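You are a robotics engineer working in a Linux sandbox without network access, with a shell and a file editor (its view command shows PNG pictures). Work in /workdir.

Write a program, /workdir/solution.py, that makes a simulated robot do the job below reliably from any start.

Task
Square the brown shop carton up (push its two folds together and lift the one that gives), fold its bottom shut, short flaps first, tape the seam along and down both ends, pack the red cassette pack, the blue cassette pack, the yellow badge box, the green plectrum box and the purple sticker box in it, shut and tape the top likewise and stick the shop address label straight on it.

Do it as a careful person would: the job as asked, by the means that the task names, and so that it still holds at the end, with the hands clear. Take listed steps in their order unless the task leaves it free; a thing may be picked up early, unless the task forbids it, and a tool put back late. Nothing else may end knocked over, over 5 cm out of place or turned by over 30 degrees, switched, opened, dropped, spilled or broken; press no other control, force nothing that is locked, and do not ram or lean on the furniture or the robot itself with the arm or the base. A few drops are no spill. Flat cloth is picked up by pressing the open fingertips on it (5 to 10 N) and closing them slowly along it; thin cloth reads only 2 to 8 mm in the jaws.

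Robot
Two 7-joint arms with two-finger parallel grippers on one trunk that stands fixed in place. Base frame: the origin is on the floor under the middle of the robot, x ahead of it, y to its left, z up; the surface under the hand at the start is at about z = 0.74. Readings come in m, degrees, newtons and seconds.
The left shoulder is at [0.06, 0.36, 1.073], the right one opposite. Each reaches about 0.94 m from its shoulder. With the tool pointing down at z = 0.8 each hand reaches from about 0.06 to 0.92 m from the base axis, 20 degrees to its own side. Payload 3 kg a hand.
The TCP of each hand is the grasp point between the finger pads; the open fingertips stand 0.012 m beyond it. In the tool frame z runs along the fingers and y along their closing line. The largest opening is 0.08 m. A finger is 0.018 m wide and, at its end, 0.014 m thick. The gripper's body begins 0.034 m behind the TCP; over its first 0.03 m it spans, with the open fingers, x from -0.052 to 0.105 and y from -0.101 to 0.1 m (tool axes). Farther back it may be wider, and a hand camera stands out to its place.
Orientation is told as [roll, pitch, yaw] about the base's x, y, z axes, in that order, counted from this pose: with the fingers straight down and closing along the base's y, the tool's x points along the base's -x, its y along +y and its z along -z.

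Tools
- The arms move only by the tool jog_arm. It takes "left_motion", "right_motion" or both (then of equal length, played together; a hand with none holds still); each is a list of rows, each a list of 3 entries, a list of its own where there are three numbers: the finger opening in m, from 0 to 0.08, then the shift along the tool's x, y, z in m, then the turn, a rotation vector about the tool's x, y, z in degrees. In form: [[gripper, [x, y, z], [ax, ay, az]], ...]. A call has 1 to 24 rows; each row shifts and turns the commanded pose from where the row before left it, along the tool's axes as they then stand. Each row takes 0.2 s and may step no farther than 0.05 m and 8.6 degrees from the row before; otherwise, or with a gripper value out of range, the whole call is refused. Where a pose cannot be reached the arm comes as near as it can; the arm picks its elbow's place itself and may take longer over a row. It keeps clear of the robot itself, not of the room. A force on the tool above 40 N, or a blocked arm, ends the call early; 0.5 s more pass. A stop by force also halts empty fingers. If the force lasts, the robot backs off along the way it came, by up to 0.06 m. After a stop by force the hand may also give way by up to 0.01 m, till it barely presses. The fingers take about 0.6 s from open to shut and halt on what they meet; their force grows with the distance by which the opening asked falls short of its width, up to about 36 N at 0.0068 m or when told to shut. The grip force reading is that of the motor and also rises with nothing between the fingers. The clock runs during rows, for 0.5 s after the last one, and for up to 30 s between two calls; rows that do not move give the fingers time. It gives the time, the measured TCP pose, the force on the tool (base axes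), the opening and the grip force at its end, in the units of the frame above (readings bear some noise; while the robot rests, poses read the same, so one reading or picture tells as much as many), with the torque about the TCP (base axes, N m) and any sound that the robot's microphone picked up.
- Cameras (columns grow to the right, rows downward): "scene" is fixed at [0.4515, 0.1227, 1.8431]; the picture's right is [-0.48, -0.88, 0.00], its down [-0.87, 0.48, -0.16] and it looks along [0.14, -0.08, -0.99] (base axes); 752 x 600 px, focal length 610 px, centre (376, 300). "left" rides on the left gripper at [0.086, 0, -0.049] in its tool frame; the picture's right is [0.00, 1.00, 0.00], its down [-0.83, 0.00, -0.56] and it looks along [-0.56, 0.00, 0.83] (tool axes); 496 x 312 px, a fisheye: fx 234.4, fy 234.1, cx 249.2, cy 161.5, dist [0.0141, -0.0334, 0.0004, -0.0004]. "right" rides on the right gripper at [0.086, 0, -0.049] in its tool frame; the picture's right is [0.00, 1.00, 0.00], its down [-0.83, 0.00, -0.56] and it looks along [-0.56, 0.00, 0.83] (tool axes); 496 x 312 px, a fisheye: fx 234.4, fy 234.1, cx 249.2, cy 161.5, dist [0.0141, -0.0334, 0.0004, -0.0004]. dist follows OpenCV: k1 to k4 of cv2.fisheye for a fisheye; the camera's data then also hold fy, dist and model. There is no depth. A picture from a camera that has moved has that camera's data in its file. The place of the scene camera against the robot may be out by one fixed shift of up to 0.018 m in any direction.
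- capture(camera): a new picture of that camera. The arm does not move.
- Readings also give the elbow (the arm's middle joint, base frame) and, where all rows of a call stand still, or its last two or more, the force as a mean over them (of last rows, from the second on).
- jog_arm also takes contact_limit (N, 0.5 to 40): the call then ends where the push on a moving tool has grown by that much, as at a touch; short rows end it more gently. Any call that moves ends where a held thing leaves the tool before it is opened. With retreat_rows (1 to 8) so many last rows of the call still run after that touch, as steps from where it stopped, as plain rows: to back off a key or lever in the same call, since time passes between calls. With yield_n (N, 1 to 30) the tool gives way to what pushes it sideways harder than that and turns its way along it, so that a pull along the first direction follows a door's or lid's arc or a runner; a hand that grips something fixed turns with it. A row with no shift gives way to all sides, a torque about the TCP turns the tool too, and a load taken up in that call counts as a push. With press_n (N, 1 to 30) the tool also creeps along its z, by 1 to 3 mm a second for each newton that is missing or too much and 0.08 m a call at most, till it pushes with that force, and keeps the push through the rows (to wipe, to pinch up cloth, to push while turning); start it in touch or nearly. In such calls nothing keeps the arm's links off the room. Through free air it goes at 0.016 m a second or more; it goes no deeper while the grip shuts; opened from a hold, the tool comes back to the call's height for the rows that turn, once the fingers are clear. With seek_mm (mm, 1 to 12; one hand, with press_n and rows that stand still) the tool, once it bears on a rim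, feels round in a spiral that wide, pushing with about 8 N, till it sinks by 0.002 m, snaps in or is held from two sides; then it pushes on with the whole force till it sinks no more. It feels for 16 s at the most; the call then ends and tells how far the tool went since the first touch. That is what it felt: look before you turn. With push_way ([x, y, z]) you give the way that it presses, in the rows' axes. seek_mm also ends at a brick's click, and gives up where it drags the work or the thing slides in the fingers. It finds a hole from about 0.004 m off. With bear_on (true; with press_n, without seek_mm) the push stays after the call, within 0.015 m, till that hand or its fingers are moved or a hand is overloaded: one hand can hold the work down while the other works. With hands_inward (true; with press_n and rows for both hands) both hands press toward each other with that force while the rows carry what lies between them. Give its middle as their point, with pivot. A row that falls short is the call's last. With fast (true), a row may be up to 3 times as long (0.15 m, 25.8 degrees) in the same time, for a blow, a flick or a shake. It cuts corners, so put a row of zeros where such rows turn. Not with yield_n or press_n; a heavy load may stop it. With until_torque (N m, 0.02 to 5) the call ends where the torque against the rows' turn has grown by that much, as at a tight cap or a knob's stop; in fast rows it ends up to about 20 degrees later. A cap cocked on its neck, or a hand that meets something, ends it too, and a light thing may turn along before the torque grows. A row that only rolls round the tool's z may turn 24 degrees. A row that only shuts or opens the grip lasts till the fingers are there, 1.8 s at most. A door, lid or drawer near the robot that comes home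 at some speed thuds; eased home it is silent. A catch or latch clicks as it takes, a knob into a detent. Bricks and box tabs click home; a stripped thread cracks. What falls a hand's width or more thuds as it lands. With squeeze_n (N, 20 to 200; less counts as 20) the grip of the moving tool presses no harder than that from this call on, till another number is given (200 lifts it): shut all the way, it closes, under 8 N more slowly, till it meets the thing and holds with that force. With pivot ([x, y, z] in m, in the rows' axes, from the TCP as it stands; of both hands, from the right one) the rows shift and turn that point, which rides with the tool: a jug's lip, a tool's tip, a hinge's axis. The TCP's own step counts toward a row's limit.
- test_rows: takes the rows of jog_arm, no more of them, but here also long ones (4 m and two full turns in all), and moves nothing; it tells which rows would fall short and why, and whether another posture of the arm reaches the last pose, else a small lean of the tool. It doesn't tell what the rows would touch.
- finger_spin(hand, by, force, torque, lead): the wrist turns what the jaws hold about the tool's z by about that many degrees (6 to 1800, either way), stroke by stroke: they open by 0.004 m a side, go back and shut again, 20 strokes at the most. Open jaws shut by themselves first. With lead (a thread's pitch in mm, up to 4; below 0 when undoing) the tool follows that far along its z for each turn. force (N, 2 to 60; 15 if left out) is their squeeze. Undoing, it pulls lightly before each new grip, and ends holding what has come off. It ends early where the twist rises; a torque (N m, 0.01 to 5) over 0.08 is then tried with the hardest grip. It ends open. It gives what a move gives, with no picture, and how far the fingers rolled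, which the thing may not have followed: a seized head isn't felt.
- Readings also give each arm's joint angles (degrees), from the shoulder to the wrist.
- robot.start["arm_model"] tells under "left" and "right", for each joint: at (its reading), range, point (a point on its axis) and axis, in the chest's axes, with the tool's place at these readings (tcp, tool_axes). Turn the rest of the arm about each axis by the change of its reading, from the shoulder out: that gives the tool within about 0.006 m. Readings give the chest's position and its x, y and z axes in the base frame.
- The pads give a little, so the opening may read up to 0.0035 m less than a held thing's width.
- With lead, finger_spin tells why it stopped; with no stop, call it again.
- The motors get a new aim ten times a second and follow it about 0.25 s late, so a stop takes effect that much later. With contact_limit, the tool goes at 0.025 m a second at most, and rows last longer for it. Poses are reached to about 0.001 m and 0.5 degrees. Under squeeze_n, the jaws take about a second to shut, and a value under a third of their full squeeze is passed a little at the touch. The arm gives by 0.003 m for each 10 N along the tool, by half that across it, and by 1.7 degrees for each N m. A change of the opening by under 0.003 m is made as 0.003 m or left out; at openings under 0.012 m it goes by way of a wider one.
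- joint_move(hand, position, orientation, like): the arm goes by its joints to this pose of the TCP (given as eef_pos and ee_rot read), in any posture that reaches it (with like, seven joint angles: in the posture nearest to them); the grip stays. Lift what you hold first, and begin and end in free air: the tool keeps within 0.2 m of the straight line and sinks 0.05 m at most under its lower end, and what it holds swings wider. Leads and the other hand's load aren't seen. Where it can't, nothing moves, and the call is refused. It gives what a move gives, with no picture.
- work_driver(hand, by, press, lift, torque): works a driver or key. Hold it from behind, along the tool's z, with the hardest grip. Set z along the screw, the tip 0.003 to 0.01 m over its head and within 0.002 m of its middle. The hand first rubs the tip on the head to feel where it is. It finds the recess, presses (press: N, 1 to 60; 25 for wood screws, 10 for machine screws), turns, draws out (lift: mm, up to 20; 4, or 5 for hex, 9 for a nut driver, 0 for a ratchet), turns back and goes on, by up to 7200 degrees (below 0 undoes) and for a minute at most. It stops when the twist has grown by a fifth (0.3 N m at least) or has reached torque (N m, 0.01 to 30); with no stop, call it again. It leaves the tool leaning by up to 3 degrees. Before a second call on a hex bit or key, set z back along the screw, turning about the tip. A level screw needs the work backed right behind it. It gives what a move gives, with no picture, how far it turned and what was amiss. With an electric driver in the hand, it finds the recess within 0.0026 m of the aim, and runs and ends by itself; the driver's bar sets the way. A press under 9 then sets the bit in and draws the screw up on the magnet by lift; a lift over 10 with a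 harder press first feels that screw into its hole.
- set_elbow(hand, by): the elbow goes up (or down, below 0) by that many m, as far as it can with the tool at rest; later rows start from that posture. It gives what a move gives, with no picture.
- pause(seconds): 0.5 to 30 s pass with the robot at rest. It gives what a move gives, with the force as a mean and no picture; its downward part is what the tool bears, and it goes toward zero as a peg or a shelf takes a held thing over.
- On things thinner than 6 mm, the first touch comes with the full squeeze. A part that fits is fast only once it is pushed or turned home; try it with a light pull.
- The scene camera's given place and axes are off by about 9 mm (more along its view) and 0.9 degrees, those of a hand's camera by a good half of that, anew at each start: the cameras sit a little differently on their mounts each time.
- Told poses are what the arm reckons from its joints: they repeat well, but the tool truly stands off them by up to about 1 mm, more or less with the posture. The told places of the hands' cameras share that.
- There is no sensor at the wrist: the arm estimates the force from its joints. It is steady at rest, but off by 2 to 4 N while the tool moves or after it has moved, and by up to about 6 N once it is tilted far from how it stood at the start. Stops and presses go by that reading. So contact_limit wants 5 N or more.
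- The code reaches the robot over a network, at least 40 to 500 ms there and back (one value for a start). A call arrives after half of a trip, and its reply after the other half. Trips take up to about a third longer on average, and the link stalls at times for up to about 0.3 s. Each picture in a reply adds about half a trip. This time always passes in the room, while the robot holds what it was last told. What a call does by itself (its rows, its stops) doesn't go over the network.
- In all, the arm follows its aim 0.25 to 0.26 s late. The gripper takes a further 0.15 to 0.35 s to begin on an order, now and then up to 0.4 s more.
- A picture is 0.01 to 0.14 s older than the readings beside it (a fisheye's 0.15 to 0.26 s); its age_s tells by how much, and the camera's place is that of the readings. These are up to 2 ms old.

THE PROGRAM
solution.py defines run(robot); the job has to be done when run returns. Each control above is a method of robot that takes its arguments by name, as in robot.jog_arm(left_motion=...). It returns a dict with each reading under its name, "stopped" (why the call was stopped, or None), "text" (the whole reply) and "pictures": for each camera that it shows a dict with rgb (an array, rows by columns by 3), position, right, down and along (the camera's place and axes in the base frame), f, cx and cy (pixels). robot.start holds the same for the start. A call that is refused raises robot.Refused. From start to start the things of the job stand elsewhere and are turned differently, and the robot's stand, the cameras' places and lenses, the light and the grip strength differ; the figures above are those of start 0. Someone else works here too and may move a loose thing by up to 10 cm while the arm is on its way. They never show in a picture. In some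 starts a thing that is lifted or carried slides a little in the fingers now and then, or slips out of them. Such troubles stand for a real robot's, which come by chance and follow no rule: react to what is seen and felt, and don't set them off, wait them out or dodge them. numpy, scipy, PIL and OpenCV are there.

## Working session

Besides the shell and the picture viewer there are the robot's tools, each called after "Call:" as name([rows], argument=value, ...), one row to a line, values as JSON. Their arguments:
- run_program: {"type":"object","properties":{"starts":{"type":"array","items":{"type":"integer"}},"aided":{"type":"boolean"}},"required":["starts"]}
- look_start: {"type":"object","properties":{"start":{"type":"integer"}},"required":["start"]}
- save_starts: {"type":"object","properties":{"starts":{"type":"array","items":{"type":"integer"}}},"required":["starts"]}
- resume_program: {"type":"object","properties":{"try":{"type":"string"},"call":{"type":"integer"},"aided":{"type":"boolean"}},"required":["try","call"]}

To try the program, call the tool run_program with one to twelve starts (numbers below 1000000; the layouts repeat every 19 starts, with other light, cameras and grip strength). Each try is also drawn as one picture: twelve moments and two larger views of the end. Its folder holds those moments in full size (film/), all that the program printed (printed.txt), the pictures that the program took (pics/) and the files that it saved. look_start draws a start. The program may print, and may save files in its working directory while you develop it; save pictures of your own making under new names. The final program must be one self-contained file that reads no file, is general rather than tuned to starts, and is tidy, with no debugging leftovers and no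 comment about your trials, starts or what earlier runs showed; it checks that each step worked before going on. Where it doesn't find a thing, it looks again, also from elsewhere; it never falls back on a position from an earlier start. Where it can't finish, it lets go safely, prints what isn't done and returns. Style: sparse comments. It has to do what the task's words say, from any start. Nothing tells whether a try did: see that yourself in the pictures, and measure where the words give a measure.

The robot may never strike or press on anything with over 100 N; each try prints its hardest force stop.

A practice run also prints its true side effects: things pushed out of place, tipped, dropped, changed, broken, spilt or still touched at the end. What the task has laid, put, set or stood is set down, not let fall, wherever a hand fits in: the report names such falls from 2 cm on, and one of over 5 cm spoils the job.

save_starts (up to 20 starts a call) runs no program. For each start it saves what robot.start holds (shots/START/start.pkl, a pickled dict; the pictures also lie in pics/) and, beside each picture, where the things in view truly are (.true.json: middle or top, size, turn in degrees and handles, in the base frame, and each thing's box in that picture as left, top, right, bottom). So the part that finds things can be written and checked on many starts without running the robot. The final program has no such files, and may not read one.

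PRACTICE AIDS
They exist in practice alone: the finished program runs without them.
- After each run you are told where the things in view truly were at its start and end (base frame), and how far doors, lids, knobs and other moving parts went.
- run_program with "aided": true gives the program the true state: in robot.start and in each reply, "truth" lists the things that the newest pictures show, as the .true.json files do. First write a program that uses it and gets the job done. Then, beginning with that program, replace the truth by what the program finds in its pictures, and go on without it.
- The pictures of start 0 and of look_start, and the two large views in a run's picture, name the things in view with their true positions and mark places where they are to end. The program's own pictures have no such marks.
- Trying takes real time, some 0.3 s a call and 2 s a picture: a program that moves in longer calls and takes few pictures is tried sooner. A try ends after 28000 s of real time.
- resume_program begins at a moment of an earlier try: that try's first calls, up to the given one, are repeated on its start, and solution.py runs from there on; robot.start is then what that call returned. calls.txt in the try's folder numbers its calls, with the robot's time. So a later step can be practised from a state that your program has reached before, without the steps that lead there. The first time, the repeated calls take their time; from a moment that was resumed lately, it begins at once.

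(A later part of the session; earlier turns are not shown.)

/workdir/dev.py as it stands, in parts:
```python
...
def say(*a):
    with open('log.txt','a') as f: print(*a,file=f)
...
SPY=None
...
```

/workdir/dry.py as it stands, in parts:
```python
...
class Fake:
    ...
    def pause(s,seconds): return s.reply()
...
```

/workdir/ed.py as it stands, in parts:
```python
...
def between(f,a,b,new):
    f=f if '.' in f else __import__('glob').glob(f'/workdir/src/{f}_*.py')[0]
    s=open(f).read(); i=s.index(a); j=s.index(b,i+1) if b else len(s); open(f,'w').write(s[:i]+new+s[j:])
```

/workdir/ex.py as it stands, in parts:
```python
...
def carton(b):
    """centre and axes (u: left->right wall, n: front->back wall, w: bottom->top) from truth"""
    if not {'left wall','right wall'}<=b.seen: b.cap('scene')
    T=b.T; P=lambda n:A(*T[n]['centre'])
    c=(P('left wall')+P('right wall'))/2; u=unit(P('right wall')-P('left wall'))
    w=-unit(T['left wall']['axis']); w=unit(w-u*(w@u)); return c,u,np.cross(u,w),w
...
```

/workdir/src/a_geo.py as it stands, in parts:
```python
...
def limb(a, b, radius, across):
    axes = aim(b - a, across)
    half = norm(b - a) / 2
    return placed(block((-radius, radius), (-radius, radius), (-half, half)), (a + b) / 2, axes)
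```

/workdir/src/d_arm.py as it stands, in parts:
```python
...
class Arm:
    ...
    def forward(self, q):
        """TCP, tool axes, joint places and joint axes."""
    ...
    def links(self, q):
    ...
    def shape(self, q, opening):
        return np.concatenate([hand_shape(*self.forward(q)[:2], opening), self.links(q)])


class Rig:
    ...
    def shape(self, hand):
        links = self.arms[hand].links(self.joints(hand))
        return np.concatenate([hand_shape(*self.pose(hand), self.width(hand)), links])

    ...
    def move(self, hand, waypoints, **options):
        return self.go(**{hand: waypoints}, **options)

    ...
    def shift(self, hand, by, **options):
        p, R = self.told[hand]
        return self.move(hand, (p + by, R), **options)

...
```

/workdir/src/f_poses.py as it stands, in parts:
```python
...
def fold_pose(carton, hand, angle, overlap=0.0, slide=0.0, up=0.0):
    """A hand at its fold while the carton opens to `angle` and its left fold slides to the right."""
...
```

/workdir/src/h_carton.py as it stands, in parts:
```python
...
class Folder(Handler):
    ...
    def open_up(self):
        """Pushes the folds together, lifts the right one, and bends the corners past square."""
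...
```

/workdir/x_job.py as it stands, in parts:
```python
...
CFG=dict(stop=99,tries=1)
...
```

```bash
cd /workdir; cat src/i_flaps.py src/j_tape.py src/l_job.py
```

```text
from h_carton import *
# ---------------------------------------------------------------- flaps and packing

# The hands' roll and opening while they fold the near long flap over the short ones.
NEAR_FLAP = ((42, 0.066), (48, 0.054), (54, 0.043), (58, 0.033), (60, 0.024), (60, 0.016))
# Where the TCP lets each item go: along, across and above the carton's middle, roll, pitch, camera's side.
SEATS = {
    "red": (0.059, 0, 0.027, 15, 0, -1),
    "blue": (-0.059, 0, 0.029, -15, 0, -1),
    "yellow": (0, 0.017, 0.001, 0, 5, -1),
    "green": (0, 0.017, 0.016, 0, 0, -1),
    "purple": (0, -0.017, 0.002, 0, 5, 1),
}


def seat_pose(carton, colour, up=0.0):
    along, across, height, roll, pitch, camera = SEATS[colour]
    along -= np.sign(along) * min(0.008, up / 4)
    R = aim(-Z, camera * carton.v)
    R = turn(carton.v, -roll) @ turn(R[:, 1], pitch) @ R
    return carton.centre + along * carton.u + across * carton.v + (height + up) * Z, R


class Packer(Folder):
    """Works the flaps and fills the carton."""

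    def see_flaps(self, expected, posture="down"):
        """Looks at the standing carton after its upper flaps were worked."""
        before = replace(self.carton, pose=self.carton.pose.copy())
        self.carton.flaps[:] = expected
        unsure = {"bottom" if self.carton.roll == UPTURNED else "top": 25}
        return self.see_carton(posture=posture, guesses=[self.carton, before], **unsure)

    def leave_short_flap(self, hand):
        rig, carton = self.rig, self.carton
        rig.move(hand, [straddle_pose(carton, hand, 92, opening, 60) for opening in (0.022, 0.028, 0.034)], dwell=2)
        rig.move(hand, straddle_pose(carton, hand, 92, 0.034, 60, lift=0.008), step=0.005)
        rig.move(hand, straddle_pose(carton, hand, 92, 0.034, 60, lift=0.008, back=0.07), step=0.01)

    def leave_seam(self):
        p, R = self.rig.told["left"]
        self.rig.move("left", [(p + 0.02 * Z, R, 0.04), (p + 0.04 * Z, R, 0.07), (p + 0.1 * Z, R, 0.08)], step=0.005)

    def fold_flaps(self):
        """Folds the short flaps, then the long ones, which stay low enough to keep the short ones down."""
        rig, carton = self.rig, self.carton
        start = min(*carton.flaps[:2], 5) - 5
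        for h in HANDS:
            self.travel(h, lifted(straddle_pose(carton, h, start, lift=0.05), 0.12), "inward")
        rig.both([pair(straddle_pose, carton, start, lift=lift) for lift in (0.05, 0.004)], step=0.02)
        rig.both([pair(straddle_pose, carton, angle) for angle in np.linspace(start, 92, 19)], step=0.006, dwell=2)
        for roll, opening in NEAR_FLAP:
            rig.both([pair(straddle_pose, carton, 92, opening, roll)], deg=3, dwell=2)
        carton.flaps[:2] = 90
        self.leave_short_flap("left")
        rig.shift("left", 0.12 * Z - 0.03 * carton.u)
        p, R, opening = seam_pose(carton, 0, -0.1, 0.3, 0.01)
        self.travel("left", (p + 0.1 * Z, R, opening), "down")
        rig.move("left", [lifted(seam_pose(carton, 0, -0.02, 0.3, 0.02), up) for up in (0.05, 0)], step=0.02)
        rig.move("left", [seam_pose(carton, a, -0.02, 0.3) for a in np.linspace(0, 60, 13)], step=0.006, dwell=2)
        self.leave_short_flap("right")
        rig.move("left", [seam_pose(carton, a, -0.02, 0.3) for a in np.linspace(60, 94, 8)], step=0.006, dwell=2)
        rig.pause(2)
        self.leave_seam()
        rig.shift("right", 0.08 * carton.u + 0.15 * Z)
        self.see_flaps([89, 89, 42, 42])

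    def shut(self):
        for _ in range(3):
            flaps = self.carton.flaps
            if min(flaps[:2]) > 75 and min(flaps[2:]) > 28:
                return
            if max(flaps[2:]) > 3:
                self.bend_flaps(True, -1, -max(flaps[2:]), 25, 5)
                self.see_flaps([*flaps[:2], -5, -5])
            if min(flaps[2:]) < -14 or min(flaps[:2]) < -35:
                self.raise_flaps()
            self.fold_flaps()
        raise Setback("the flaps do not stay folded")

    def bend_flaps(self, long, side, start, most, end):
        """Pushes two opposite flaps from leaning out by `start` to `most`, and eases off to `end`."""
        rig, carton = self.rig, self.carton

        def at(angle, **options):
            return pair(flap_pose, carton, long, angle, side, **options)

        off = 0.008 if side < 0 else 0.0
        for h in HANDS:
            self.travel(h, at(start, off=off, up=0.11)[h], "down")
        rig.both([at(start, off=off)], step=0.015)
        rig.both([at(angle) for angle in np.linspace(start, most, 20)], step=0.01, dwell=3)
        rig.both([at(angle) for angle in np.linspace(most, end, 7)] + [at(end, off=0.005, up=0.13)], step=0.015)

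    def spread_flaps(self):
        """Bends the top flaps outward, so that a hand can reach into the carton."""
        for _ in range(3):
            flaps = self.carton.flaps.copy()
            if max(flaps[:2]) < -55 and max(flaps[2:]) < -45:
                return
            if max(flaps[:2]) >= -55:
                self.bend_flaps(False, -1, -max(flaps[:2]), 125, 60)
            if max(flaps[2:]) >= -45:
                self.bend_flaps(True, -1, -max(flaps[2:]), 110, 45)
            self.see_flaps([-66, -66, -57, -57])
        raise Setback("the top flaps do not stay spread")

    def raise_flaps(self):
        flaps = self.carton.flaps.copy()
        if min(flaps[2:]) < -14:
            self.bend_flaps(True, 1, 23 - min(flaps[2:]), -13, 30)
        if min(flaps[:2]) < -35:
            self.bend_flaps(False, 1, 22 - min(flaps[:2]), -2, 30)
        self.see_flaps([-20, -20, -5, -5])

    def holds(self, colour, views):
        """Whether the item is seen inside the carton."""
        carton, size = self.carton, ITEMS[colour][1]
        places = [p - carton.centre for view in views for p in blobs(view, colour, TABLE + 0.06, 0.5 * size[0] * size[1])]
        return any(abs(p @ carton.u) < 0.11 and abs(p @ carton.v) < 0.08 for p in places)

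    def pack(self, colour):
        rig = self.rig
        if colour not in self.items:
            return
        for _ in range(3):
            grasp = self.pick(colour)
            if grasp.fits_carton:
                break
            self.set_down(self.parking_spot())
        else:
            raise Setback(f"no grip on the {ITEMS[colour][0]} fits into the carton")
        hand = grasp.hand
        for _ in range(3):
            before = self.carton.centre
            self.carry(seat_pose(self.carton, colour, 0.21), seat_pose(self.carton, colour))
            rig.pause(0.5)
            self.fit_carton([self.view(hand, grown(self.held[2], 0.004))], [self.carton], np.r_[np.zeros(5), [2] * 4])
            if norm(self.carton.centre - before) < 0.015:
                break
        rig.move(hand, seat_pose(self.carton, colour, 0.115), step=0.02)
        self.check_hold()
        rig.move(hand, [seat_pose(self.carton, colour, up) for up in (0.032, 0)], step=0.01, contact_limit=8)
        if rig.pose(hand)[0][2] > seat_pose(self.carton, colour, 0.018)[0][2]:
            raise Setback(f"the {ITEMS[colour][0]} does not go into the carton")
        self.let_go(0.006)
        rig.move(hand, seat_pose(self.carton, colour, 0.1), step=0.015)
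        rig.move(hand, (seat_pose(self.carton, colour, 0.21)[0], aim(-Z, SEATS[colour][5] * self.carton.v), 0.08), dwell=2)
        view = self.view(hand)
        if not self.holds(colour, [view]):
            self.refind(colour, [view])
            raise Setback(f"the {ITEMS[colour][0]} is not in the carton")
        del self.items[colour]
from i_flaps import *
# ---------------------------------------------------------------- taping

# The hand leans toward the handle's end, so that its camera backs the handle.
GUN_HOLD = DOWN @ turn(Y, -18)
HANDLE_WIDTH = 0.022


def handle_pose(gun, up=0.0):
    axes = turn(Z, gun.pose[2])
    return gun.foot + axes @ GUN_GRIP + up * Z, axes @ GUN_HOLD


class Taper(Packer):
    """Runs the tape gun over the seam while the left hand holds the carton."""

    def __init__(self, robot):
        super().__init__(robot)
        self.gun_grasp = None

    @property
    def gun_load(self):
        return placed(GUN_BODY, *self.gun_grasp)

    def check_gun(self):
        if abs(self.rig.width("right") - HANDLE_WIDTH) > 0.005:
            raise Setback("the tape gun is not in the fingers")

    def take_gun(self):
        rig = self.rig
        for _ in range(4):
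            gun = self.gun
            p, R = handle_pose(gun, 0.17)
            self.travel("right", (p + 0.03 * heading(gun.pose[2]), R @ turn(Y, -5), 0.08), "down")
            rig.pause(0.5)
            self.gun = self.find_gun([self.view("right")]) or self.search(self.find_gun, HANDS[::-1])
            self.gun.pose[2] = gun.pose[2] + wrap(self.gun.pose[2] - gun.pose[2])
            if norm((self.gun.pose - gun.pose) / (0.015, 0.015, 10)) < 1:
                break
        else:
            raise Setback("the tape gun keeps moving")
        rig.move("right", (*handle_pose(self.gun, 0.05), 0.045), step=0.02, dwell=2)
        if rig.move("right", handle_pose(self.gun), step=0.01, contact_limit=12):
            raise Setback("the fingers met something above the tape gun's handle")
        rig.move("right", (*handle_pose(self.gun), 0.0), dwell=9, squeeze_n=FULL_GRIP)
        self.gun_grasp = -GUN_HOLD.T @ GUN_GRIP, GUN_HOLD.T
        self.check_gun()
        rig.shift("right", 0.015 * Z, step=0.005, dwell=2)
        self.check_gun()
        rig.shift("right", 0.14 * Z, step=0.02)
        self.check_gun()

    def return_gun(self):
        rig = self.rig
        rig.travel("right", handle_pose(self.gun, 0.155), "down", self.obstacles("gun"), self.gun_load)
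        rig.move("right", handle_pose(self.gun, 0.04), step=0.014)
        rig.move("right", handle_pose(self.gun, -0.003), step=0.005, contact_limit=10)
        rig.fingers("right", 0.045)
        self.gun_grasp = None
        rig.shift("right", 0.15 * Z, step=0.015)

    def pinch_seam(self):
        """The left hand draws both long flaps together at the left end and bears down on them."""
        rig, carton = self.rig, self.carton
        start = min(*carton.flaps[2:], 60)

        def at(angle):
            return seam_pose(carton, angle, -0.075, 0.5, radius=np.interp(angle, [36, 50], [0.074, 0.066]))

        self.travel("left", (*lifted(at(start), 0.08)[:2], 0.08), "down")
        rig.move("left", at(start), step=0.012)
        rig.move("left", [*map(at, np.linspace(start + 5, 92, 9)), lifted(at(92), -0.004)], step=0.006, dwell=2)
        carton.flaps[:] = 90

    def bear_on(self, pose, way, rest, least, most):
        """Shifts the gun until it pushes against `way` with a force in that range; gives the shift."""
        shift = 0.0
        for _ in range(9):
            force = (self.rig.force("right") - rest) @ way
            if least <= force <= most:
                return shift
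            shift += np.clip((force - (least + most) / 2) / 2500, -0.002, 0.003)
            self.rig.move("right", (pose[0] + shift * way, *pose[1:]), step=0.003, dwell=1)
        raise Setback("the roller does not find the carton")

    def run_tape(self):
        """Lays one strip up the right wall, along the seam and down the left wall, and cuts it."""
        rig, carton = self.rig, self.carton
        u, v = carton.u, carton.v

        def roller(mark, lean, **options):
            return roller_pose(carton, self.gun_grasp, mark, lean, **options)

        def free(along, height, lean):
            return gun_pose(carton, self.gun_grasp, along, height, lean)

        rig.move("right", free(0.14, 0.005, 8), step=0.014, dwell=2)
        rest = rig.force("right")
        rig.sounds.clear()
        rig.move("right", roller(-0.044, 8), step=0.006, dwell=2)
        rig.move("right", [roller(k, 8, least=0) for k in np.linspace(0, 1, 9)] + [roller(1.04, 8)], step=0.004, dwell=1)
        longer = self.bear_on(roller(1.04, 8), Z, rest, 5, 10)
        self.gun_grasp = self.gun_grasp[0] + longer * self.gun_grasp[1][:, 0], self.gun_grasp[1]
        rig.move("right", roller(1.3, 8), step=0.006, dwell=2)
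        if not rig.heard("rip"):
            raise Setback("no tape comes off the roll")

        p, R = rig.told["left"]
        upright = aim(-Z, -u)
        aside = carton.centre - 0.36 * u + 0.36 * Z + 0.1 * v, upright, 0.07
        rig.move("left", [(p + 0.03 * Z, R), (p + 0.1 * Z - 0.2 * u, upright), aside], step=0.03)
        rig.move("right", [roller(k, np.interp(k, [1.3, 1.95], [8, 55])) for k in np.linspace(1.3, 1.95, 22)], step=0.01, dwell=2)
        hold = carton.centre + 0.06 * u + 0.055 * Z, upright
        above = hold[0] + 0.29 * Z + 0.03 * v, upright
        rig.move("left", [above, lifted(hold, 0.016)])
        rig.move("left", hold, step=0.004, dwell=2)

        around = [roller(k, np.interp(k, [2, 3], [57, 70]), force=0, least=-1, off=0.002) for k in (2.3, 2.5, 2.75, 3, 3.008)]
        rig.move("right", [roller(2, 57), roller(2.1, 58, force=2, least=0), *around], step=0.004, dwell=1)
        rig.move("right", roller(3.008, 70, force=6.5), step=0.003, dwell=1)
        further = self.bear_on(roller(3.008, 70, force=6.5), -u, rest, 4.5, 8.5)
        carton = carton.moved(*(carton.centre - further * u)[:2], carton.pose[2])
        for mark in (3.02, 3.033, 3.047):
            rig.move("right", roller(mark, 70, force=6.5), step=0.004, dwell=1)
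        whole = not rig.heard("snap")
        rig.sounds.clear()
        for lean in (55, 48, 42, 38, 34, 31, 28):
            rig.move("right", free(-0.121, 0.0, lean), step=0.005, deg=3, dwell=2)
            if rig.heard("snap"):
                break
        rig.move("right", free(-0.16, 0.01, 50), step=0.01)
        rig.move("left", [lifted(hold, 0.03), above, aside])
        rig.move("right", [free(-0.16, 0.12, 45), free(0.14, 0.13, 12)])
        return whole

    def tape(self):
        rig = self.rig
        self.take_gun()
        self.see_carton(["left"])
        self.pinch_seam()
        ready = gun_pose(self.carton, self.gun_grasp, 0.15, 0.12, 8)
        rig.travel("right", ready[:2], "gun", self.obstacles("gun"), self.gun_load)
        self.check_gun()
        self.run_tape()
        self.return_gun()
        self.see_flaps(90)
        if min(self.carton.flaps[2:]) < 75:
            raise Setback("the tape does not hold the flaps")

    def close_end(self):
        self.see_flaps(self.carton.flaps)
        self.shut()
        self.tape()
        self.carton.flaps[:] = 90
        self.carton.sealed = True
from j_tape import *
# ---------------------------------------------------------------- the job


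class Job(Taper):
    def steps(self):
        return [
            ("find the things", self.survey),
            ("make room for the carton", lambda: (self.plan(), self.drag())),
            ("square the carton up", self.square),
            ("turn it bottom up", lambda: self.turn_to(UPTURNED)),
            ("shut and tape its bottom", self.close_end),
            ("turn it upright", lambda: self.turn_to(UPRIGHT)),
            ("spread its top flaps", self.spread_flaps),
            *((f"pack the {name}", lambda colour=colour: self.pack(colour)) for colour, (name, _) in ITEMS.items()),
            ("shut and tape its top", self.close_end),
            ("clear the hands", lambda: self.home(*HANDS)),
        ]

    def recover(self):
        """Puts down what the hands hold and takes them into free air."""
        self.drop_task()
        for hand in HANDS:
            self.withdraw(hand)
        if self.gun_grasp:
            self.return_gun()

    def attempt(self, name, step):
        for _ in range(5):
            try:
                step()
                return True
            except Setback as setback:
                print(f"{name}: {setback}")
            try:
                self.recover()
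            except Setback as setback:
                print(f"{name}, while recovering: {setback}")
        return False


def run(robot):
    job = Job(robot)
    steps = job.steps()
    while steps and job.attempt(*steps[0]):
        steps.pop(0)
    if steps:
        print("Not done: " + "; ".join(name for name, _ in steps) + ".")
    else:
        print("The carton is packed, taped and labelled.")
```

```bash
cd /workdir; cat x_job.py cfg.py dev.py build.py dry.py ed.py tsee.py logs.sh
```

```text
# dev runner: staged, with resumable states
CFG=dict(stop=99,tries=1)
exec(open('/workdir/cfg.py').read())
import types
_m=sys.modules['sol']=types.ModuleType('sol')
for _c in (Rig,Arm,Lens,Thing,Carton,Grasp): _c.__module__='sol'; setattr(_m,_c.__name__,_c)
_U=pickle.Unpickler
def key(r): return '/workdir/states/%.2f_%.4f_%.4f.pkl'%(r['time'],r['left_eef_pos'][0],r['right_eef_pos'][1])
def nearest(r):
    import glob
    val=lambda f:np.array([float(x) for x in os.path.basename(f)[:-4].split('_')]); me=val(key(r))
    return min(glob.glob('/workdir/states/*.pkl'),key=lambda f:norm((val(f)-me)/(1,.001,.001))-os.path.getmtime(f)*1e-5)
def ctruth():
    T=SPY.T; o=''
    if 'carton' in T: t=T['carton']; o+=f"true {np.array(t['centre'])} yaw {t.get('yaw')}"+('' if 'carton' in SPY.seen else '?')
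    f=lambda n:f"{T[n].get('now',-99):.0f}"+('' if n in SPY.seen else '?') if n in T else '-'
    return o+' w '+f('left wall')+' b '+' '.join(f(k+' bottom flap') for k in('left','right','back','front'))+' t '+' '.join(f(k+' top flap') for k in('left','right','back','front'))
_fit=World.fit_carton
def _fit2(self,*a):
    try: m=_fit(self,*a)
    except Setback: say(f'  fit FAILED n{SPY.n}',ctruth()); raise
    c=self.carton; e=''
    if {'left wall','right wall'}<=set(SPY.T):
        d=(tv('left wall')+tv('right wall'))/2-c.centre-0.08*cos(c.pose[3])*c.u; e=f"err {d@c.u*1e3:.0f},{d@c.v*1e3:.0f},{d[2]*1e3:.0f},{wrap(bearing(tv('right wall')-tv('left wall'))-c.pose[2]):.1f}"+('' if {'left wall','right wall'}<=SPY.seen else '?')
    say(f"  fit n{SPY.n} m{m:.2f} r{c.roll} {c.pose[0]:.3f} {c.pose[1]:.3f} {c.pose[2]:.1f} w{c.pose[3]:.0f}",*c.pose[4:].round().astype(int),'|',e,ctruth().split(' w ')[1]); return m
World.fit_carton=_fit2
def _trace(cls,name,show=None):
    f=getattr(cls,name)
    def g(self,*a,**k):
        r=f(self,*a,**k); say(f'  {name}{[x for x in a if isinstance(x,(str,int,float))] or ""} n{SPY.n}',show(self,r,*a) if show else ''); return r
    setattr(cls,name,g)
_trace(Folder,'plan',lambda j,r:f'{j.place} slide {j.slide} edge {j.edge:.3f} wall {j.rig.wall:.2f}')
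_trace(Handler,'pick',lambda j,r,c:f"{r.hand} {r.side} {r.roll} {r.pitch} {r.offset} w{j.rig.width(r.hand):.4f}")
_trace(Handler,'refind',lambda j,r,c,*a:err(r,ITEMS[c][0])+f' {r.pose}')
_trace(Folder,'feel_table',lambda j,r,*a:{h:round(float(v),4) for h,v in r.items()})
_trace(Taper,'bear_on',lambda j,r,*a:f"{r:.4f} F{j.rig.force('right')-a[2]} {j.rig.sounds[-3:]}")
_trace(Taper,'run_tape',lambda j,r:f"whole {r} {j.rig.sounds}")
_trace(World,'find_gun',lambda j,r,*a:err(r,'red tape gun',360,vec(-.036,-.009,0)))
_dr=drift
def drift(v,b,c,st):
    r=_dr(v,b,c,st); say(f'  drift n{SPY.n} {c} {r:.4f} m{Cover([v],b,c,0.04).match(b):.2f}'); return r
_as=Rig.astray
def _as2(s,h):
    r=_as(s,h)
    if r and not SPY.last.get('stopped'): say(f'  astray n{SPY.n} {h} d{(s.pose(h)[0]-s.told[h][0])*1e3} rot{norm(rotvec(s.pose(h)[1].T@s.told[h][1])):.1f} F{s.force(h)} q{s.joints(h).round()}',[l[:150] for l in SPY.last['text'].splitlines() if 'short' in l or 'reach' in l])
    return r and not CFG.get('lenient')
Rig.astray=_as2
_call=Rig.call
def _call2(s,c,**k):
    r=_call(s,c,**k)
    if c in('jog_arm','joint_move'):
        sh={h:s.shape(h) for h in HANDS}; g=gap(*sh.values()); ym=corners(sh['left'])[:,1].max(); hs=[h for h in HANDS if h+'_motion' in k or k.get('hand')==h]
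        if g<0.0 or ym>s.wall-0.015 or (r['stopped'] and 'contact_limit' not in k) or CFG.get('verbose',(0,0))[0]<=SPY.n<CFG.get('verbose',(0,0))[1]:
            say(f'   .{SPY.n} gap{g*1e3:.0f} y{ym:.2f}',*[f"{h[0].upper()} {' '.join('%.0f'%x for x in s.pose(h)[0]*1e3)} F{','.join('%.0f'%x for x in s.force(h))}"+(f" q{','.join('%.0f'%x for x in s.joints(h))}" if CFG.get('q',1) else '') for h in hs],CFG.get('extra',lambda:'')())
    return r
Rig.call=_call2
def run(robot):
    global SPY,JOB
    SPY=Spy(robot); first=0
    if robot.start['time']>0:
        d=_U(open(nearest(robot.start),'rb')).load(); job=Job.__new__(Job); job.__dict__.update(CFG.get('defaults',{})); job.__dict__.update(d['job']); job.rig.wall=getattr(job.rig,'wall',0) or job.wall; job.rig.robot=SPY; SPY.T={**d['T'],**SPY.T}; SPY.n=d['n']; first=d['step']
    else: job=Job(SPY)
    JOB=job
    for i,(name,step) in enumerate(job.steps()):
        if i<first: continue
        if i>CFG['stop']: break
        if i>first:
            job.rig.pause(0.5); job.rig.robot=None; os.makedirs('/workdir/states',exist_ok=True)
            for f in(key(SPY.last),f's{i}.pkl'): pickle.dump(dict(job=job.__dict__,n=SPY.n,T=SPY.T,step=i),open(f,'wb'))
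            job.rig.robot=SPY
        say(f'[{i}] {name} n{SPY.n} t{SPY.t:.0f} cpu{_time.process_time():.0f}')
        for k in range(CFG['tries']):
            try: CFG.get('hook',{}).get(i,lambda j:step())(job); break
            except Exception as e:
                tb=traceback.extract_tb(e.__traceback__); say(f'  !! n{SPY.n} {e!r}'[:200],'>'.join(f'{t.name}:{t.lineno}' for t in tb[2:]))
                if not isinstance(e,Setback) or k==CFG['tries']-1: return
            try: job.recover()
            except Setback as e: say(f'  !! recover n{SPY.n} {e!r}'[:200],'>'.join(f'{t.name}:{t.lineno}' for t in traceback.extract_tb(e.__traceback__)[1:]))
    say(f'end n{SPY.n} t{SPY.t:.0f}')
def exp(j):
    W=lambda t:say(t,f"n{SPY.n} t{SPY.t:.0f}",[round(SPY.T[n]['now'],1) for n in('left wall','right wall') if n in SPY.seen],j.rig.force('right'))
    def bend(start,most,seconds):
        finger=lambda a:fold_pose(j.carton,'right',a,up=-0.002); rig=j.rig
        for sec in (3,10,30,30):
            rig.move('right',[finger(a) for a in np.linspace(start,most,12)],step=0.01); W('top')
            rig.pause(sec); W(f'dwell{sec}')
            for a0,a1 in((most,115),(115,100),(100,85),(85,65)): rig.move('right',[finger(a) for a in np.linspace(a0,a1,4)],step=0.01); W(f' back{a1}')
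            rig.pause(10); rig.shift('right',0*Z); W('waited'); start=65
        raise KeyError
    j.bend_corners=bend; j.open_up()
CFG.update(stop=99,tries=1,hook={2:exp})
CFG.update(verbose=(86,93),extra=lambda:(SPY.T['right wall']['now'],SPY.T['right wall']['centre']))
import pickle, traceback, time as _time, os, sys
np.set_printoptions(linewidth=220,suppress=True,precision=3)
def say(*a):
    with open('log.txt','a') as f: print(*a,file=f)
class Spy:
    """counts calls, keeps truth and pictures"""
    def __init__(s,robot):
        s._r=robot; s.start=robot.start; s.Refused=robot.Refused; s.n=0; s.T={}; s.seen=set(); s.t=0; s.note(robot.start); s.last=robot.start; s.pics=[]
    def note(s,r):
        s.seen=set(); s.t=r.get('time',s.t)
        for t in r.get('truth',[]):
            n=t['name'].replace('brown shop carton ','').replace('brown shop ',''); s.T[n]=t; s.seen.add(n)
    def __getattr__(s,name):
        if name.startswith('_'): raise AttributeError(name)
        def f(**k):
            try: r=getattr(s._r,name)(**k)
            except s.Refused as e: say('   REFUSED',name,str(e)[:200]); raise
            s.n+=1; s.note(r); s.last=r
            if r.get('stopped'): say('   STOP',s.n,r['stopped'][:120])
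            return r
        return f
SPY=None
def tv(n,k='centre'): return np.array(SPY.T[n][k],float)
def err(th,n,per=180,off=vec(0,0,0),dy=0):
    if not th or n not in SPY.T: return f'{n}:-'
    t=SPY.T[n]; d=(th.foot+turn(Z,th.pose[2])@off-tv(n))*1000
    return f"{n.split()[0]}:{d[0]:.0f},{d[1]:.0f},{wrap(th.pose[2]-t.get('yaw',0)-dy,per):.0f}"+('' if n in SPY.seen else '?')
def dumpjob(job,name):
    r=job.rig.robot; job.rig.robot=None
    try: pickle.dump(dict(job=job.__dict__,n=SPY.n+getattr(SPY,'n0',0),T=SPY.T),open(f'{name}.pkl','wb'))
    finally: job.rig.robot=r
_pic=Rig.picture
def _picture(self,hand,*a):
    p=_pic(self,hand,*a); k={a:(np.array(b) if a=='rgb' else b) for a,b in p[0].items()}
    pickle.dump(dict(pic=k,hand=hand,body=p[2],mount=p[1].mount,grey=p[1].grey,T={n:SPY.T[n] for n in SPY.seen}),open(f'p{SPY.n:04d}.pkl','wb')); return p
Rig.picture=_picture
"""python3 build.py            -> final solution.py
   python3 build.py dev FILE   -> solution.py = all sources + dev.py + FILE"""
import sys,glob,re
src=''
for f in sorted(glob.glob('/workdir/src/[a-z]_*.py')):
    src+=re.sub(r'^from [a-z]_\w+ import \*\n','\n\n',open(f).read())
if len(sys.argv)>1:
    src+='\n'+open('/workdir/dev.py').read()+'\n'+(open(sys.argv[2]).read() if len(sys.argv)>2 else '')
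compile(src,'solution.py','exec'); open('/workdir/solution.py','w').write(src); print(src.count('\n'),'lines')
"""kinematic dry run: python3 dry.py [layouts] [-v]"""
import sys,traceback,copy; sys.path.insert(0,'/workdir')
import os; os.environ['OMP_NUM_THREADS']=os.environ['OPENBLAS_NUM_THREADS']='1'
from tsee import *
import g_items,i_flaps,j_tape
class Fake:
    class Refused(Exception): pass
    def __init__(s,st):
        s.start=st; s.A={h:Arm(st,h) for h in HANDS}; s.q={h:np.array(st[h+'_joint angles'],float) for h in HANDS}; s.w={h:.08 for h in HANDS}; s.n=0; s.notes={}
        s.cmd={h:s.A[h].forward(s.q[h])[:2] for h in HANDS}; s.r=s.reply()
    def reply(s):
        r=dict(text='',stopped=None); s.n+=1
        for h in HANDS:
            p,R=s.A[h].forward(s.q[h])[:2]
            r.update({h+'_eef_pos':p,h+'_ee_rot':Rotation.from_matrix(R@DOWN).as_euler('xyz',degrees=True),h+'_force':np.zeros(3),h+'_width':s.w[h],h+'_joint angles':s.q[h].copy()})
        return r
    def note(s,what,v,lim):
        if v<lim:
            fr=[f.name for f in traceback.extract_stack() if '/src/' in f.filename and f.name not in('call','go','move','both','shift','fingers','<lambda>')]
            k=what+'@'+'>'.join(fr[-2:] if fr[-1]!='travel' else [x for x in fr if x!='travel'][-1:]+['T']); s.notes[k]=min(v,s.notes.get(k,9e9))
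    def check(s,hs):
        j=s.job; sh={h:s.A[h].shape(s.q[h],max(s.w[h],0)) for h in HANDS}
        s.note('arms',gap(*sh.values())*1e3,5); s.note('wall',(j.rig.wall-corners(sh['left'])[:,1].max())*1e3,15)
        for h in hs:
            s.note('slack'+h[0]+str(np.argmin(np.minimum(s.q[h]-s.A[h].low,s.A[h].high-s.q[h]))+1),s.A[h].slack(s.q[h]),3)
            s.note('feeder',gap(sh[h],j.fixtures()[2:3])*1e3,2)
            if j.gun and not any(f.name in('take_gun','return_gun') for f in traceback.extract_stack()) and not j.gun_grasp: s.note('gun',gap(sh[h],replace(j.gun,shape=GUN_BODY).boxes())*1e3,2)
            if not any(f.name in('pick','set_down','pack') for f in traceback.extract_stack()):
                for c,t in j.items.items(): s.note(c,gap(sh[h],t.boxes())*1e3,2)
        if j.gun_grasp and any(f.name=='run_tape' for f in traceback.extract_stack()):
            g=placed(j.gun_load,*s.A['right'].forward(s.q['right'])[:2]); s.note('gunleft',gap(g,sh['left'])*1e3,0); s.note('gunthings',gap(g,j.obstacles('gun','carton'))*1e3,3)
    def jog_arm(s,**k):
        hs=[h for h in HANDS if h+'_motion' in k]; n=len(k[hs[0]+'_motion'])
        for i in range(n):
            for h in hs:
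                w,d,t=k[h+'_motion'][i]; p,R=s.cmd[h]
                if norm(d)>.05 or norm(t)>8.6 or not 0<=w<=.08: raise s.Refused(str((w,d,t)))
                s.cmd[h]=p+R@d,R@spun(t); s.w[h]=w; s.q[h]=s.A[h].follow([s.cmd[h]],s.q[h])[-1]
            if i%4==3 or i==n-1: s.check(hs)
        return s.reply()
    def joint_move(s,hand,position,orientation,like):
        s.cmd[hand]=np.array(position),tool(*orientation); q0=s.q[hand]; q1=s.A[hand].follow([s.cmd[hand]],np.array(like))[-1]
        for t in (.33,.66,1): s.q[hand]=q0+(q1-q0)*t; s.check([hand])
        return s.reply()
    def pause(s,seconds): return s.reply()
class Dry(Job):
    def survey(s): s.over_flat_carton()
    def view(s,*a): return None
    def over_flat_carton(s):
        s.rig.picture=lambda *a:None
        for index in (0,1): s.rig.go(**{h:s.lookout(h,index) for h in HANDS})
        Job.over_flat_carton(s)
    def fit_carton(s,views,guesses,slack):
        s.carton=replace(guesses[0],pose=guesses[0].pose.copy())
        if s.carton.pose[3]>20: s.carton.pose[3]=90
    def refind(s,c,v=()): return s.items[c]
    def update_items(s,v): pass
    def find_gun(s,v): return s.gun
    def find_label(s,v): return s.label
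    def check_hold(s): pass
    def check_gun(s): pass
    def holds(s,*a): return True
    def bear_on(s,*a): return 0
    def see_flaps(s,e,*a,**k):
        s.carton.flaps[:]=e
        return Job.see_flaps(s,e,*a,**k)
if os.path.exists('/workdir/dry_extra.py'): exec(open('/workdir/dry_extra.py').read())
g_items.drift=i_flaps.drift=j_tape.drift=lambda *a:0
def one(k):
    L=copy.deepcopy(unp('/workdir/layouts2.pkl')[k]); st=pickle.load(open(f'/workdir/shots/{k}/start.pkl','rb')); f=Fake(st); j=Dry(f); f.job=j; j.rig.reading=f.r; j.rig.told=dict(f.cmd)
    j.rig.wall=L.pop('wall'); j.__dict__.update(L); j.rig.heard=lambda x:x=='rip'; t0=time.time(); o=''
    j.bare=L.get('bare',(GRID[...,0]>j.edge)&(GRID[...,1]<j.rig.wall-.12)&(GRID[...,0]<.8))
    for i,(name,step) in enumerate(j.steps()):
        if i>int(os.environ.get('STOP',99)): break
        try: step()
        except Exception as e:
            o=f' !! [{i}] {e!r} '+'>'.join(f'{t.name}:{t.lineno}' for t in traceback.extract_tb(e.__traceback__)[1:]); break
    return f"{k} {j.place} s{j.slide} n{f.n} {time.time()-t0:.0f}s{o} "+' '.join(f'{a}={b:.0f}' for a,b in f.notes.items())
if __name__=='__main__':
    from multiprocessing import Pool
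    ks=[int(a) for a in sys.argv[1:]] or range(19)
    for r in Pool(min(len(ks),os.cpu_count())).imap(one,ks): print(r[:int(os.environ.get('W',420))],flush=True)
def sub(f,a,b,n=1):
    f=f if '.' in f else __import__('glob').glob(f'/workdir/src/{f}_*.py')[0]
    s=open(f).read(); assert a in s,(f,a); open(f,'w').write(s.replace(a,b,n))
def between(f,a,b,new):
    f=f if '.' in f else __import__('glob').glob(f'/workdir/src/{f}_*.py')[0]
    s=open(f).read(); i=s.index(a); j=s.index(b,i+1) if b else len(s); open(f,'w').write(s[:i]+new+s[j:])
import sys,pickle,time,glob; sys.path.insert(0,'/workdir/src')
import importlib,os
_m=importlib.import_module(os.path.basename(sorted(glob.glob('/workdir/src/[a-z]_*.py'))[-1])[:-3]); globals().update({k:v for k,v in _m.__dict__.items() if not k.startswith('__')})
np.set_printoptions(linewidth=200,suppress=True,precision=3)
class _U(pickle.Unpickler):
    def find_class(s,m,n): return globals()[n] if 'run_path' in m or m in('__main__','sol') else super().find_class(m,n)
def unp(f): return _U(open(f,'rb')).load()
def pic(f,edge=0.25):
    d=unp(f); L=Lens(d['pic']); L.mount=d['mount']; L.grey=d['grey']; v=View(d['pic'],L,d['body'],edge); v.T=d['T']; v.hand=d['hand']; return v
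def pics(run,ns=None,edge=0.25):
    d=glob.glob(f'/workdir/runs/{run}*')[0]
    return [pic(f,edge) for f in (sorted(glob.glob(d+'/p0*.pkl')) if ns is None else [f'{d}/p{n:04d}.pkl' for n in ns])]
def draw(v,items=(),s=1,gain=110):
    im=np.clip(v.rgb*gain,0,255); im[~v.clear]*=0.6; im=cv2.resize(im.astype(np.uint8),None,fx=s,fy=s,interpolation=cv2.INTER_CUBIC)
    for boxes,col in items:
        for P,c in ((v.outline(boxes)[2],(0,255,255)),(v.trace(boxes,col,3)[2],(255,0,255))):
            for p in P: cv2.circle(im,tuple(np.round((p+0.5)*s-0.5).astype(int).tolist()),0 if c[0]==0 or s<2 else 1,c,-1)
    return im
def save(im,cols=2,f='/workdir/v/a.png'):
    if isinstance(im,list):
        im=im+[im[0]*0]*(-len(im)%cols); im=np.vstack([np.hstack(im[i:i+cols]) for i in range(0,len(im),cols)])
    cv2.imwrite(f,np.ascontiguousarray(im[...,::-1]))
n=$(ls -d runs/* | tail -1 | cut -c6-8); for d in runs/${n}_*; do echo "== $d $(date +%H:%M)"; cut -c1-${2:-220} $d/log.txt | tail -${1:-40}; done
```

```bash
cd /workdir; python3 - <<'E'
from ed import *
between('d','    def links(self, q):','    def shape(self, q, opening)','''    def links(self, q):
        p, R, points, axes = self.forward(q)
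        elbow, wrist, plate = points[3], points[5], points[5] + 0.088 * axes[5]
        back = axes[4] * np.sign(axes[4] @ (elbow - wrist))
        return np.concatenate([
            limb(points[1], points[2], 0.055, axes[3]),
            limb(elbow - 0.11 * axes[3], elbow + 0.11 * axes[3], 0.055, back),
            limb(wrist + 0.38 * back, wrist - 0.045 * back, 0.048, axes[5]),
            limb(plate + 0.2 * back, plate - 0.04 * back, 0.04, axes[5]),
            limb(p - 0.2 * R[:, 2], p - 0.3 * R[:, 2], 0.045, axes[5]),
        ])

''')
E
time python3 dry.py 4 10 17 0
```

```text
4 [  0.455  -0.08  -90.   ] s0.143 n480 8s arms@tape>run_tape=-46 arms@bend_flaps>T=-6 arms@spread_flaps>bend_flaps=-9
10 [  0.44  -0.08 -90.  ] s0.143 n455 8s !! [12] Setback('no free way for the right arm') close_end:153>tape:145>return_gun:55>travel:259>route:246 arms@tape>run_tape=-32 arms@bend_flaps>T=-5 arms@spread_flaps>bend_flaps=-9 slackr4@tape>run_tape=1
17 [  0.485  -0.08  -90.   ] s0.143 n428 7s arms@tape>run_tape=-35 arms@bend_flaps>T=-6 arms@spread_flaps>bend_flaps=-9
0 [  0.455   0.    -90.   ] s0.143 n496 8s arms@tape>run_tape=-36 arms@bend_flaps>T=-2 arms@spread_flaps>bend_flaps=-6
real	0m16.645s
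user	0m29.593s
sys	0m0.211s
```

```bash
cd /workdir; python3 build.py dev x_job.py; W=330 python3 dry.py 1 2 3 5 6 7 8 9 11 12 13 14 15 16 18 | sed 's/arms@bend_flaps>T=-[0-9]*//; s/arms@spread_flaps>bend_flaps=-[0-9]*//'
```

```text
2110 lines
1 [  0.485  -0.06  -90.   ] s0.143 n481 7s arms@drag=-1 arms@tape>run_tape=-34  
2 [  0.53  -0.06 -90.  ] s0.143 n451 6s arms@tape>run_tape=-46  
3 [  0.44  -0.12 -90.  ] s0.143 n461 7s arms@drag=-1 arms@tape>run_tape=-55   slackr4@tape>run_tape=3
5 [  0.44  -0.06 -90.  ] s0.0 n378 6s !! [12] Setback('the left arm would touch the wall') close_end:152>shut:77>raise_flaps:111>bend_flaps:93>both:210>go:176>mind_wall:199 arms@see_flat_carton>T=-35 arms@tape>run_tape=-34  
6 [  0.44  -0.08 -90.  ] s0.143 n486 8s !! [12] Setback('no free way for the right arm') close_end:153>tape:145>return_gun:55>travel:259>route:246 arms@drag=-7 arms@tape>run_tape=-32   slackr4@tape>run_tape=1
7 [  0.44  -0.14 -83.  ] s0.07 n4 1s !! [1] Setback('the fingers do not get around the red cassette pack') <lambda>:9>drag:105>clear_room:87>park:163>pick:105 
8 [  0.53  -0.06 -90.  ] s0.143 n471 6s arms@tape>run_tape=-46  
9 [  0.47  -0.06 -90.  ] s0.07 n496 7s arms@drag=-28 arms@tape>run_tape=-33   wall@raise_flaps>bend_flaps=-2
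11 [  0.53  -0.08 -90.  ] s0.07 n501 7s arms@tape>run_tape=-47  
12 [  0.455  -0.06  -90.   ] s0.0 n370 6s !! [12] Setback('the left arm would touch the wall') close_end:152>shut:77>raise_flaps:111>bend_flaps:93>both:210>go:176>mind_wall:199 arms@tape>run_tape=-34  
13 [  0.53  -0.06 -90.  ] s0.143 n35 2s !! [1] Setback('the right hand fell short') <lambda>:9>drag:105>clear_room:87>park:163>pick:102>reach_for:89>move:206>go:192 
14 [  0.44   0.02 -90.  ] s0.143 n177 4s !! [4] Setback('the right hand fell short') close_end:153>tape:138>take_gun:42>move:206>go:192 arms@square>open_up=-11
15 [  0.455  -0.14  -83.   ] s0.143 n4 1s !! [1] Setback('the fingers do not get around the red cassette pack') <lambda>:9>drag:105>clear_room:87>park:163>pick:105 
16 [  0.455  -0.04  -90.   ] s0.07 n351 5s !! [12] Setback('the left arm would touch the wall') close_end:152>shut:77>raise_flaps:111>bend_flaps:93>both:210>go:176>mind_wall:199 arms@tape>run_tape=-35  
18 [  0.53  -0.1  -90.  ] s0.07 n33 1s !! [1] Setback('the right hand fell short') <lambda>:9>drag:105>clear_room:87>park:163>pick:102>reach_for:89>move:206>go:192 
```

Call:
resume_program(try="084_start4", call=80, aided=true)

```text
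start 4: the program ran to its end; ended at 326 s after 44 calls; force stops 0; side effects: none; picture: runs/088_start4/film.png
truly, at the start (base frame, m): brown shop carton middle [0.47, -0.081, 0.742], turned -88.0 degrees; red cassette pack middle [0.516, 0.155, 0.775], turned -113.0 degrees; brown shop carton inside top [0.428, -0.083, 0.823], turned -88.0 degrees; blue cassette pack middle [0.498, 0.314, 0.775], turned 127.0 degrees; yellow badge box middle [0.755, -0.036, 0.757], turned -106.0 degrees; green plectrum box middle [0.762, 0.224, 0.753], turned 164.0 degrees; purple sticker box middle [0.728, -0.178, 0.755], turned -155.0 degrees; shop address label middle [0.645, 0.118, 0.815], turned -90.0 degrees; brown shop carton back top flap middle [0.563, -0.239, 0.751], turned to 0.0 degrees (shut 90.0, open 0.0); brown shop carton right top flap middle [0.56, -0.269, 0.745], turned to -0.0 degrees (shut 90.0, open 0.0); brown shop carton back wall middle [0.474, -0.241, 0.751], turned to 178.0 degrees (shut 90.0, open 0.0); label feeder middle [0.671, 0.118, 0.777], turned -90.0 degrees; brown shop carton right wall middle [0.475, -0.272, 0.745], turned to 2.0 degrees (shut 90.0, open 0.0); brown shop carton front top flap middle [0.559, -0.079, 0.742], turned to 0.0 degrees (shut 90.0, open 0.0); brown shop carton left top flap middle [0.554, -0.049, 0.748], turned to 0.0 degrees (shut 90.0, open 0.0); red tape gun middle [0.636, -0.452, 0.769], turned 12.0 degrees
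truly, at the end (base frame, m): brown shop carton middle [0.426, -0.084, 0.742], turned -90.0 degrees; red cassette pack middle [0.648, 0.29, 0.775], turned -180.0 degrees; brown shop carton inside top [0.384, -0.084, 0.823], turned -90.0 degrees; blue cassette pack middle [0.498, 0.314, 0.775], turned 127.0 degrees; yellow badge box middle [0.755, -0.036, 0.757], turned -106.0 degrees; green plectrum box middle [0.769, 0.31, 0.753], turned 179.0 degrees; purple sticker box middle [0.728, -0.178, 0.755], turned -155.0 degrees; shop address label middle [0.645, 0.118, 0.815], turned -90.0 degrees; brown shop carton right wall middle [0.425, -0.218, 0.82], turned to 74.0 degrees (shut 90.0, open 0.0); brown shop carton right top flap middle [0.51, -0.218, 0.82], turned to 0.0 degrees (shut 90.0, open 0.0); brown shop carton right bottom flap middle [0.34, -0.217, 0.82], turned to 0.0 degrees (shut 90.0, open 0.0); brown shop carton back wall middle [0.426, -0.128, 0.899], turned to 106.0 degrees (shut 90.0, open 0.0); brown shop carton back top flap middle [0.515, -0.128, 0.899], turned to 0.1 degrees (shut 90.0, open 0.0); brown shop carton back bottom flap middle [0.337, -0.127, 0.899], turned to 0.1 degrees (shut 90.0, open 0.0); brown shop carton left wall middle [0.426, 0.006, 0.821], turned to 74.0 degrees (shut 90.0, open 0.0); brown shop carton left top flap middle [0.511, 0.006, 0.821], turned to -0.0 degrees (shut 90.0, open 0.0)
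truly, parts that move: brown shop carton back top flap turns from 90 (shut) to 0 (open) degrees: 0 at the start, 0 to 0.1 on the way, 0.1 at the end; brown shop carton right top flap turns from 90 (shut) to 0 (open) degrees: -0 at the start, -0 to -0 on the way, 0 at the end; brown shop carton back wall turns from 90 (shut) to 0 (open) degrees: 178 at the start, 45 to 178 on the way, 106 at the end; brown shop carton right wall turns from 90 (shut) to 0 (open) degrees: 2 at the start, 2 to 135 on the way, 74 at the end; brown shop carton front top flap turns from 90 (shut) to 0 (open) degrees: 0 at the start, 0 to 0.1 on the way, 0.1 at the end; brown shop carton left top flap turns from 90 (shut) to 0 (open) degrees: 0 at the start, 0 to 0 on the way, -0 at the end; brown shop carton left wall turns from 90 (shut) to 0 (open) degrees: 2 at the start, 2 to 117.9 on the way, 74 at the end; brown shop carton left bottom flap turns from 90 (shut) to 0 (open) degrees: 0 at the start, 0 to 0 on the way, 0 at the end
```

```bash
cd /workdir; ./logs.sh 70 200
```

```text
== runs/088_start4 03:26
[2] square the carton up n80 t123 cpu0
   .86 gap262 y0.43 L 427 189 773 F-0,-1,2 q46,20,-15,152,28,11,-86 R 426 -225 774 F1,-2,-1 q17,17,2,156,-4,7,-66 (2.0, [0.426, -0.129, 0.745])
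   .87 gap263 y0.43 L 429 189 752 F0,1,7 q42,24,-10,150,32,8,-89 R 426 -225 753 F-1,1,7 q18,22,1,154,-5,4,-66 (2.0, [0.426, -0.129, 0.745])
  feel_table n87 {'left': 0.0001, 'right': 0.0004}
   .88 gap245 y0.43 L 427 181 752 F1,29,4 q46,24,-13,149,32,9,-88 R 425 -216 754 F-0,-30,3 q20,21,0,154,-5,5,-64 (2.0, [0.425, -0.128, 0.745])
   .89 gap161 y0.43 L 428 143 754 F1,7,-3 q50,25,-14,146,31,11,-83 R 427 -215 858 F-1,-5,3 q29,3,-4,151,-27,37,-42 (42.6, [0.426, -0.148, 0.796])
   .90 gap19 y0.46 L 429 47 758 F1,7,-5 q-7,40,47,134,88,-0,-150 R 427 -212 916 F-1,-3,9 q36,6,2,138,-38,73,-28 (85.6, [0.426, -0.199, 0.823])
   .91 gap17 y0.47 R 427 -204 916 F-1,-6,18 q36,7,2,137,-37,73,-28 (87.9, [0.426, -0.196, 0.823])
   .92 gap109 y0.44 L 428 186 918 F1,-1,-1 q-21,-11,40,155,65,42,-124 (86.0, [0.426, -0.196, 0.823])
top n93 t156 [135.0] [-0.9 -0.9  4.9]
dwell3 n94 t160 [135.0] [-1.5 -1.   6.8]
 back115 n95 t162 [117.7, 117.7] [1.  1.1 0.8]
 back100 n96 t164 [102.9, 102.9] [0.9 3.4 2.9]
 back85 n97 t166 [88.0, 88.0] [-0.8  2.3  8.7]
 back65 n98 t168 [74.5, 74.5] [-0.8  2.3  0.5]
waited n100 t180 [74.5, 74.5] [-0.6  2.3  0.5]
top n101 t185 [135.0] [-0.7 -1.3  5.5]
dwell10 n102 t196 [135.0] [-1.2 -0.4  5.4]
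 back115 n103 t198 [117.6, 117.6] [0.2 1.3 0.3]
 back100 n104 t200 [102.8, 102.8] [-1.4  1.4  3. ]
 back85 n105 t202 [87.9, 87.9] [-0.2  2.3  9.5]
 back65 n106 t204 [74.1, 74.1] [ 0.   0.2 -0.9]
waited n108 t215 [74.1, 74.1] [ 0.   0.2 -0.9]
top n109 t220 [135.0] [-0.7 -2.4  9.5]
dwell30 n110 t251 [135.0] [ 0.  -0.7  8.9]
 back115 n111 t253 [117.9, 117.9] [-2.2  1.4 -0.3]
 back100 n112 t255 [103.0, 103.0] [-1.   2.9  4.1]
 back85 n113 t257 [88.0, 88.0] [-1.7  0.6  7.1]
 back65 n114 t259 [74.5, 74.5] [-0.8  1.3  0.4]
waited n116 t271 [74.5, 74.5] [-0.8  1.5  0.3]
top n117 t276 [135.0] [-2.1 -2.2  8.6]
dwell30 n118 t307 [135.0] [-1.2  0.2  7.9]
 back115 n119 t309 [117.7, 117.7] [-0.9  2.4  1.9]
 back100 n120 t311 [102.9, 102.9] [-0.6  2.4  3.8]
 back85 n121 t313 [87.7, 87.7] [-0.7  1.7  6.3]
 back65 n122 t315 [74.0, 74.0] [-0.9  2.1  0.6]
waited n124 t326 [74.0, 74.0] [-0.9  2.1  0.6]
  !! n124 KeyError() open_up:1558>bend:10
```

```bash
cd /workdir; cat > cfg.py <<'E'
def exp(j):
    def A():
        return [round(SPY.T[n]['now'],1) for n in('left wall','right wall') if n in SPY.seen][:1]
    def bend(start,most,seconds):
        finger=lambda a,up=-0.002,ov=0:fold_pose(j.carton,'right',a,ov,up=up); rig=j.rig
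        def wait(t):
            o=[]
            for s in (0.5,2,10): rig.pause(s); rig.shift('right',0*Z); o+=A()
            say(t,f'n{SPY.n}',o)
        for top in (134,134,95,100,110,134,134,134):
            rig.move('right',[finger(a,0.0) for a in np.linspace(start,top,12)],step=0.01); o=A()
            for a in range(int(top)-8,60,-8):
                rig.move('right',finger(a,0.003),step=0.01); o+=A()
                if len(o)>2 and abs(o[-1]-o[-2])<0.5: break
            say(f'top{top}',o); wait(' wait'); start=a
        for to in (86,90,94):
            rig.move('right',[finger(a,-0.002) for a in np.linspace(start,to,6)],step=0.01); o=A()
            rig.shift('right',0.02*j.carton.u+0.024*Z,step=0.012); say(f'held{to}',o,A()); wait(' wait'); start=65
            rig.move('right',finger(65,0.003))
        raise KeyError
    j.bend_corners=bend; j.open_up()
CFG.update(stop=99,tries=1,hook={2:exp})
E
python3 build.py dev x_job.py
```

```text
2110 lines
```

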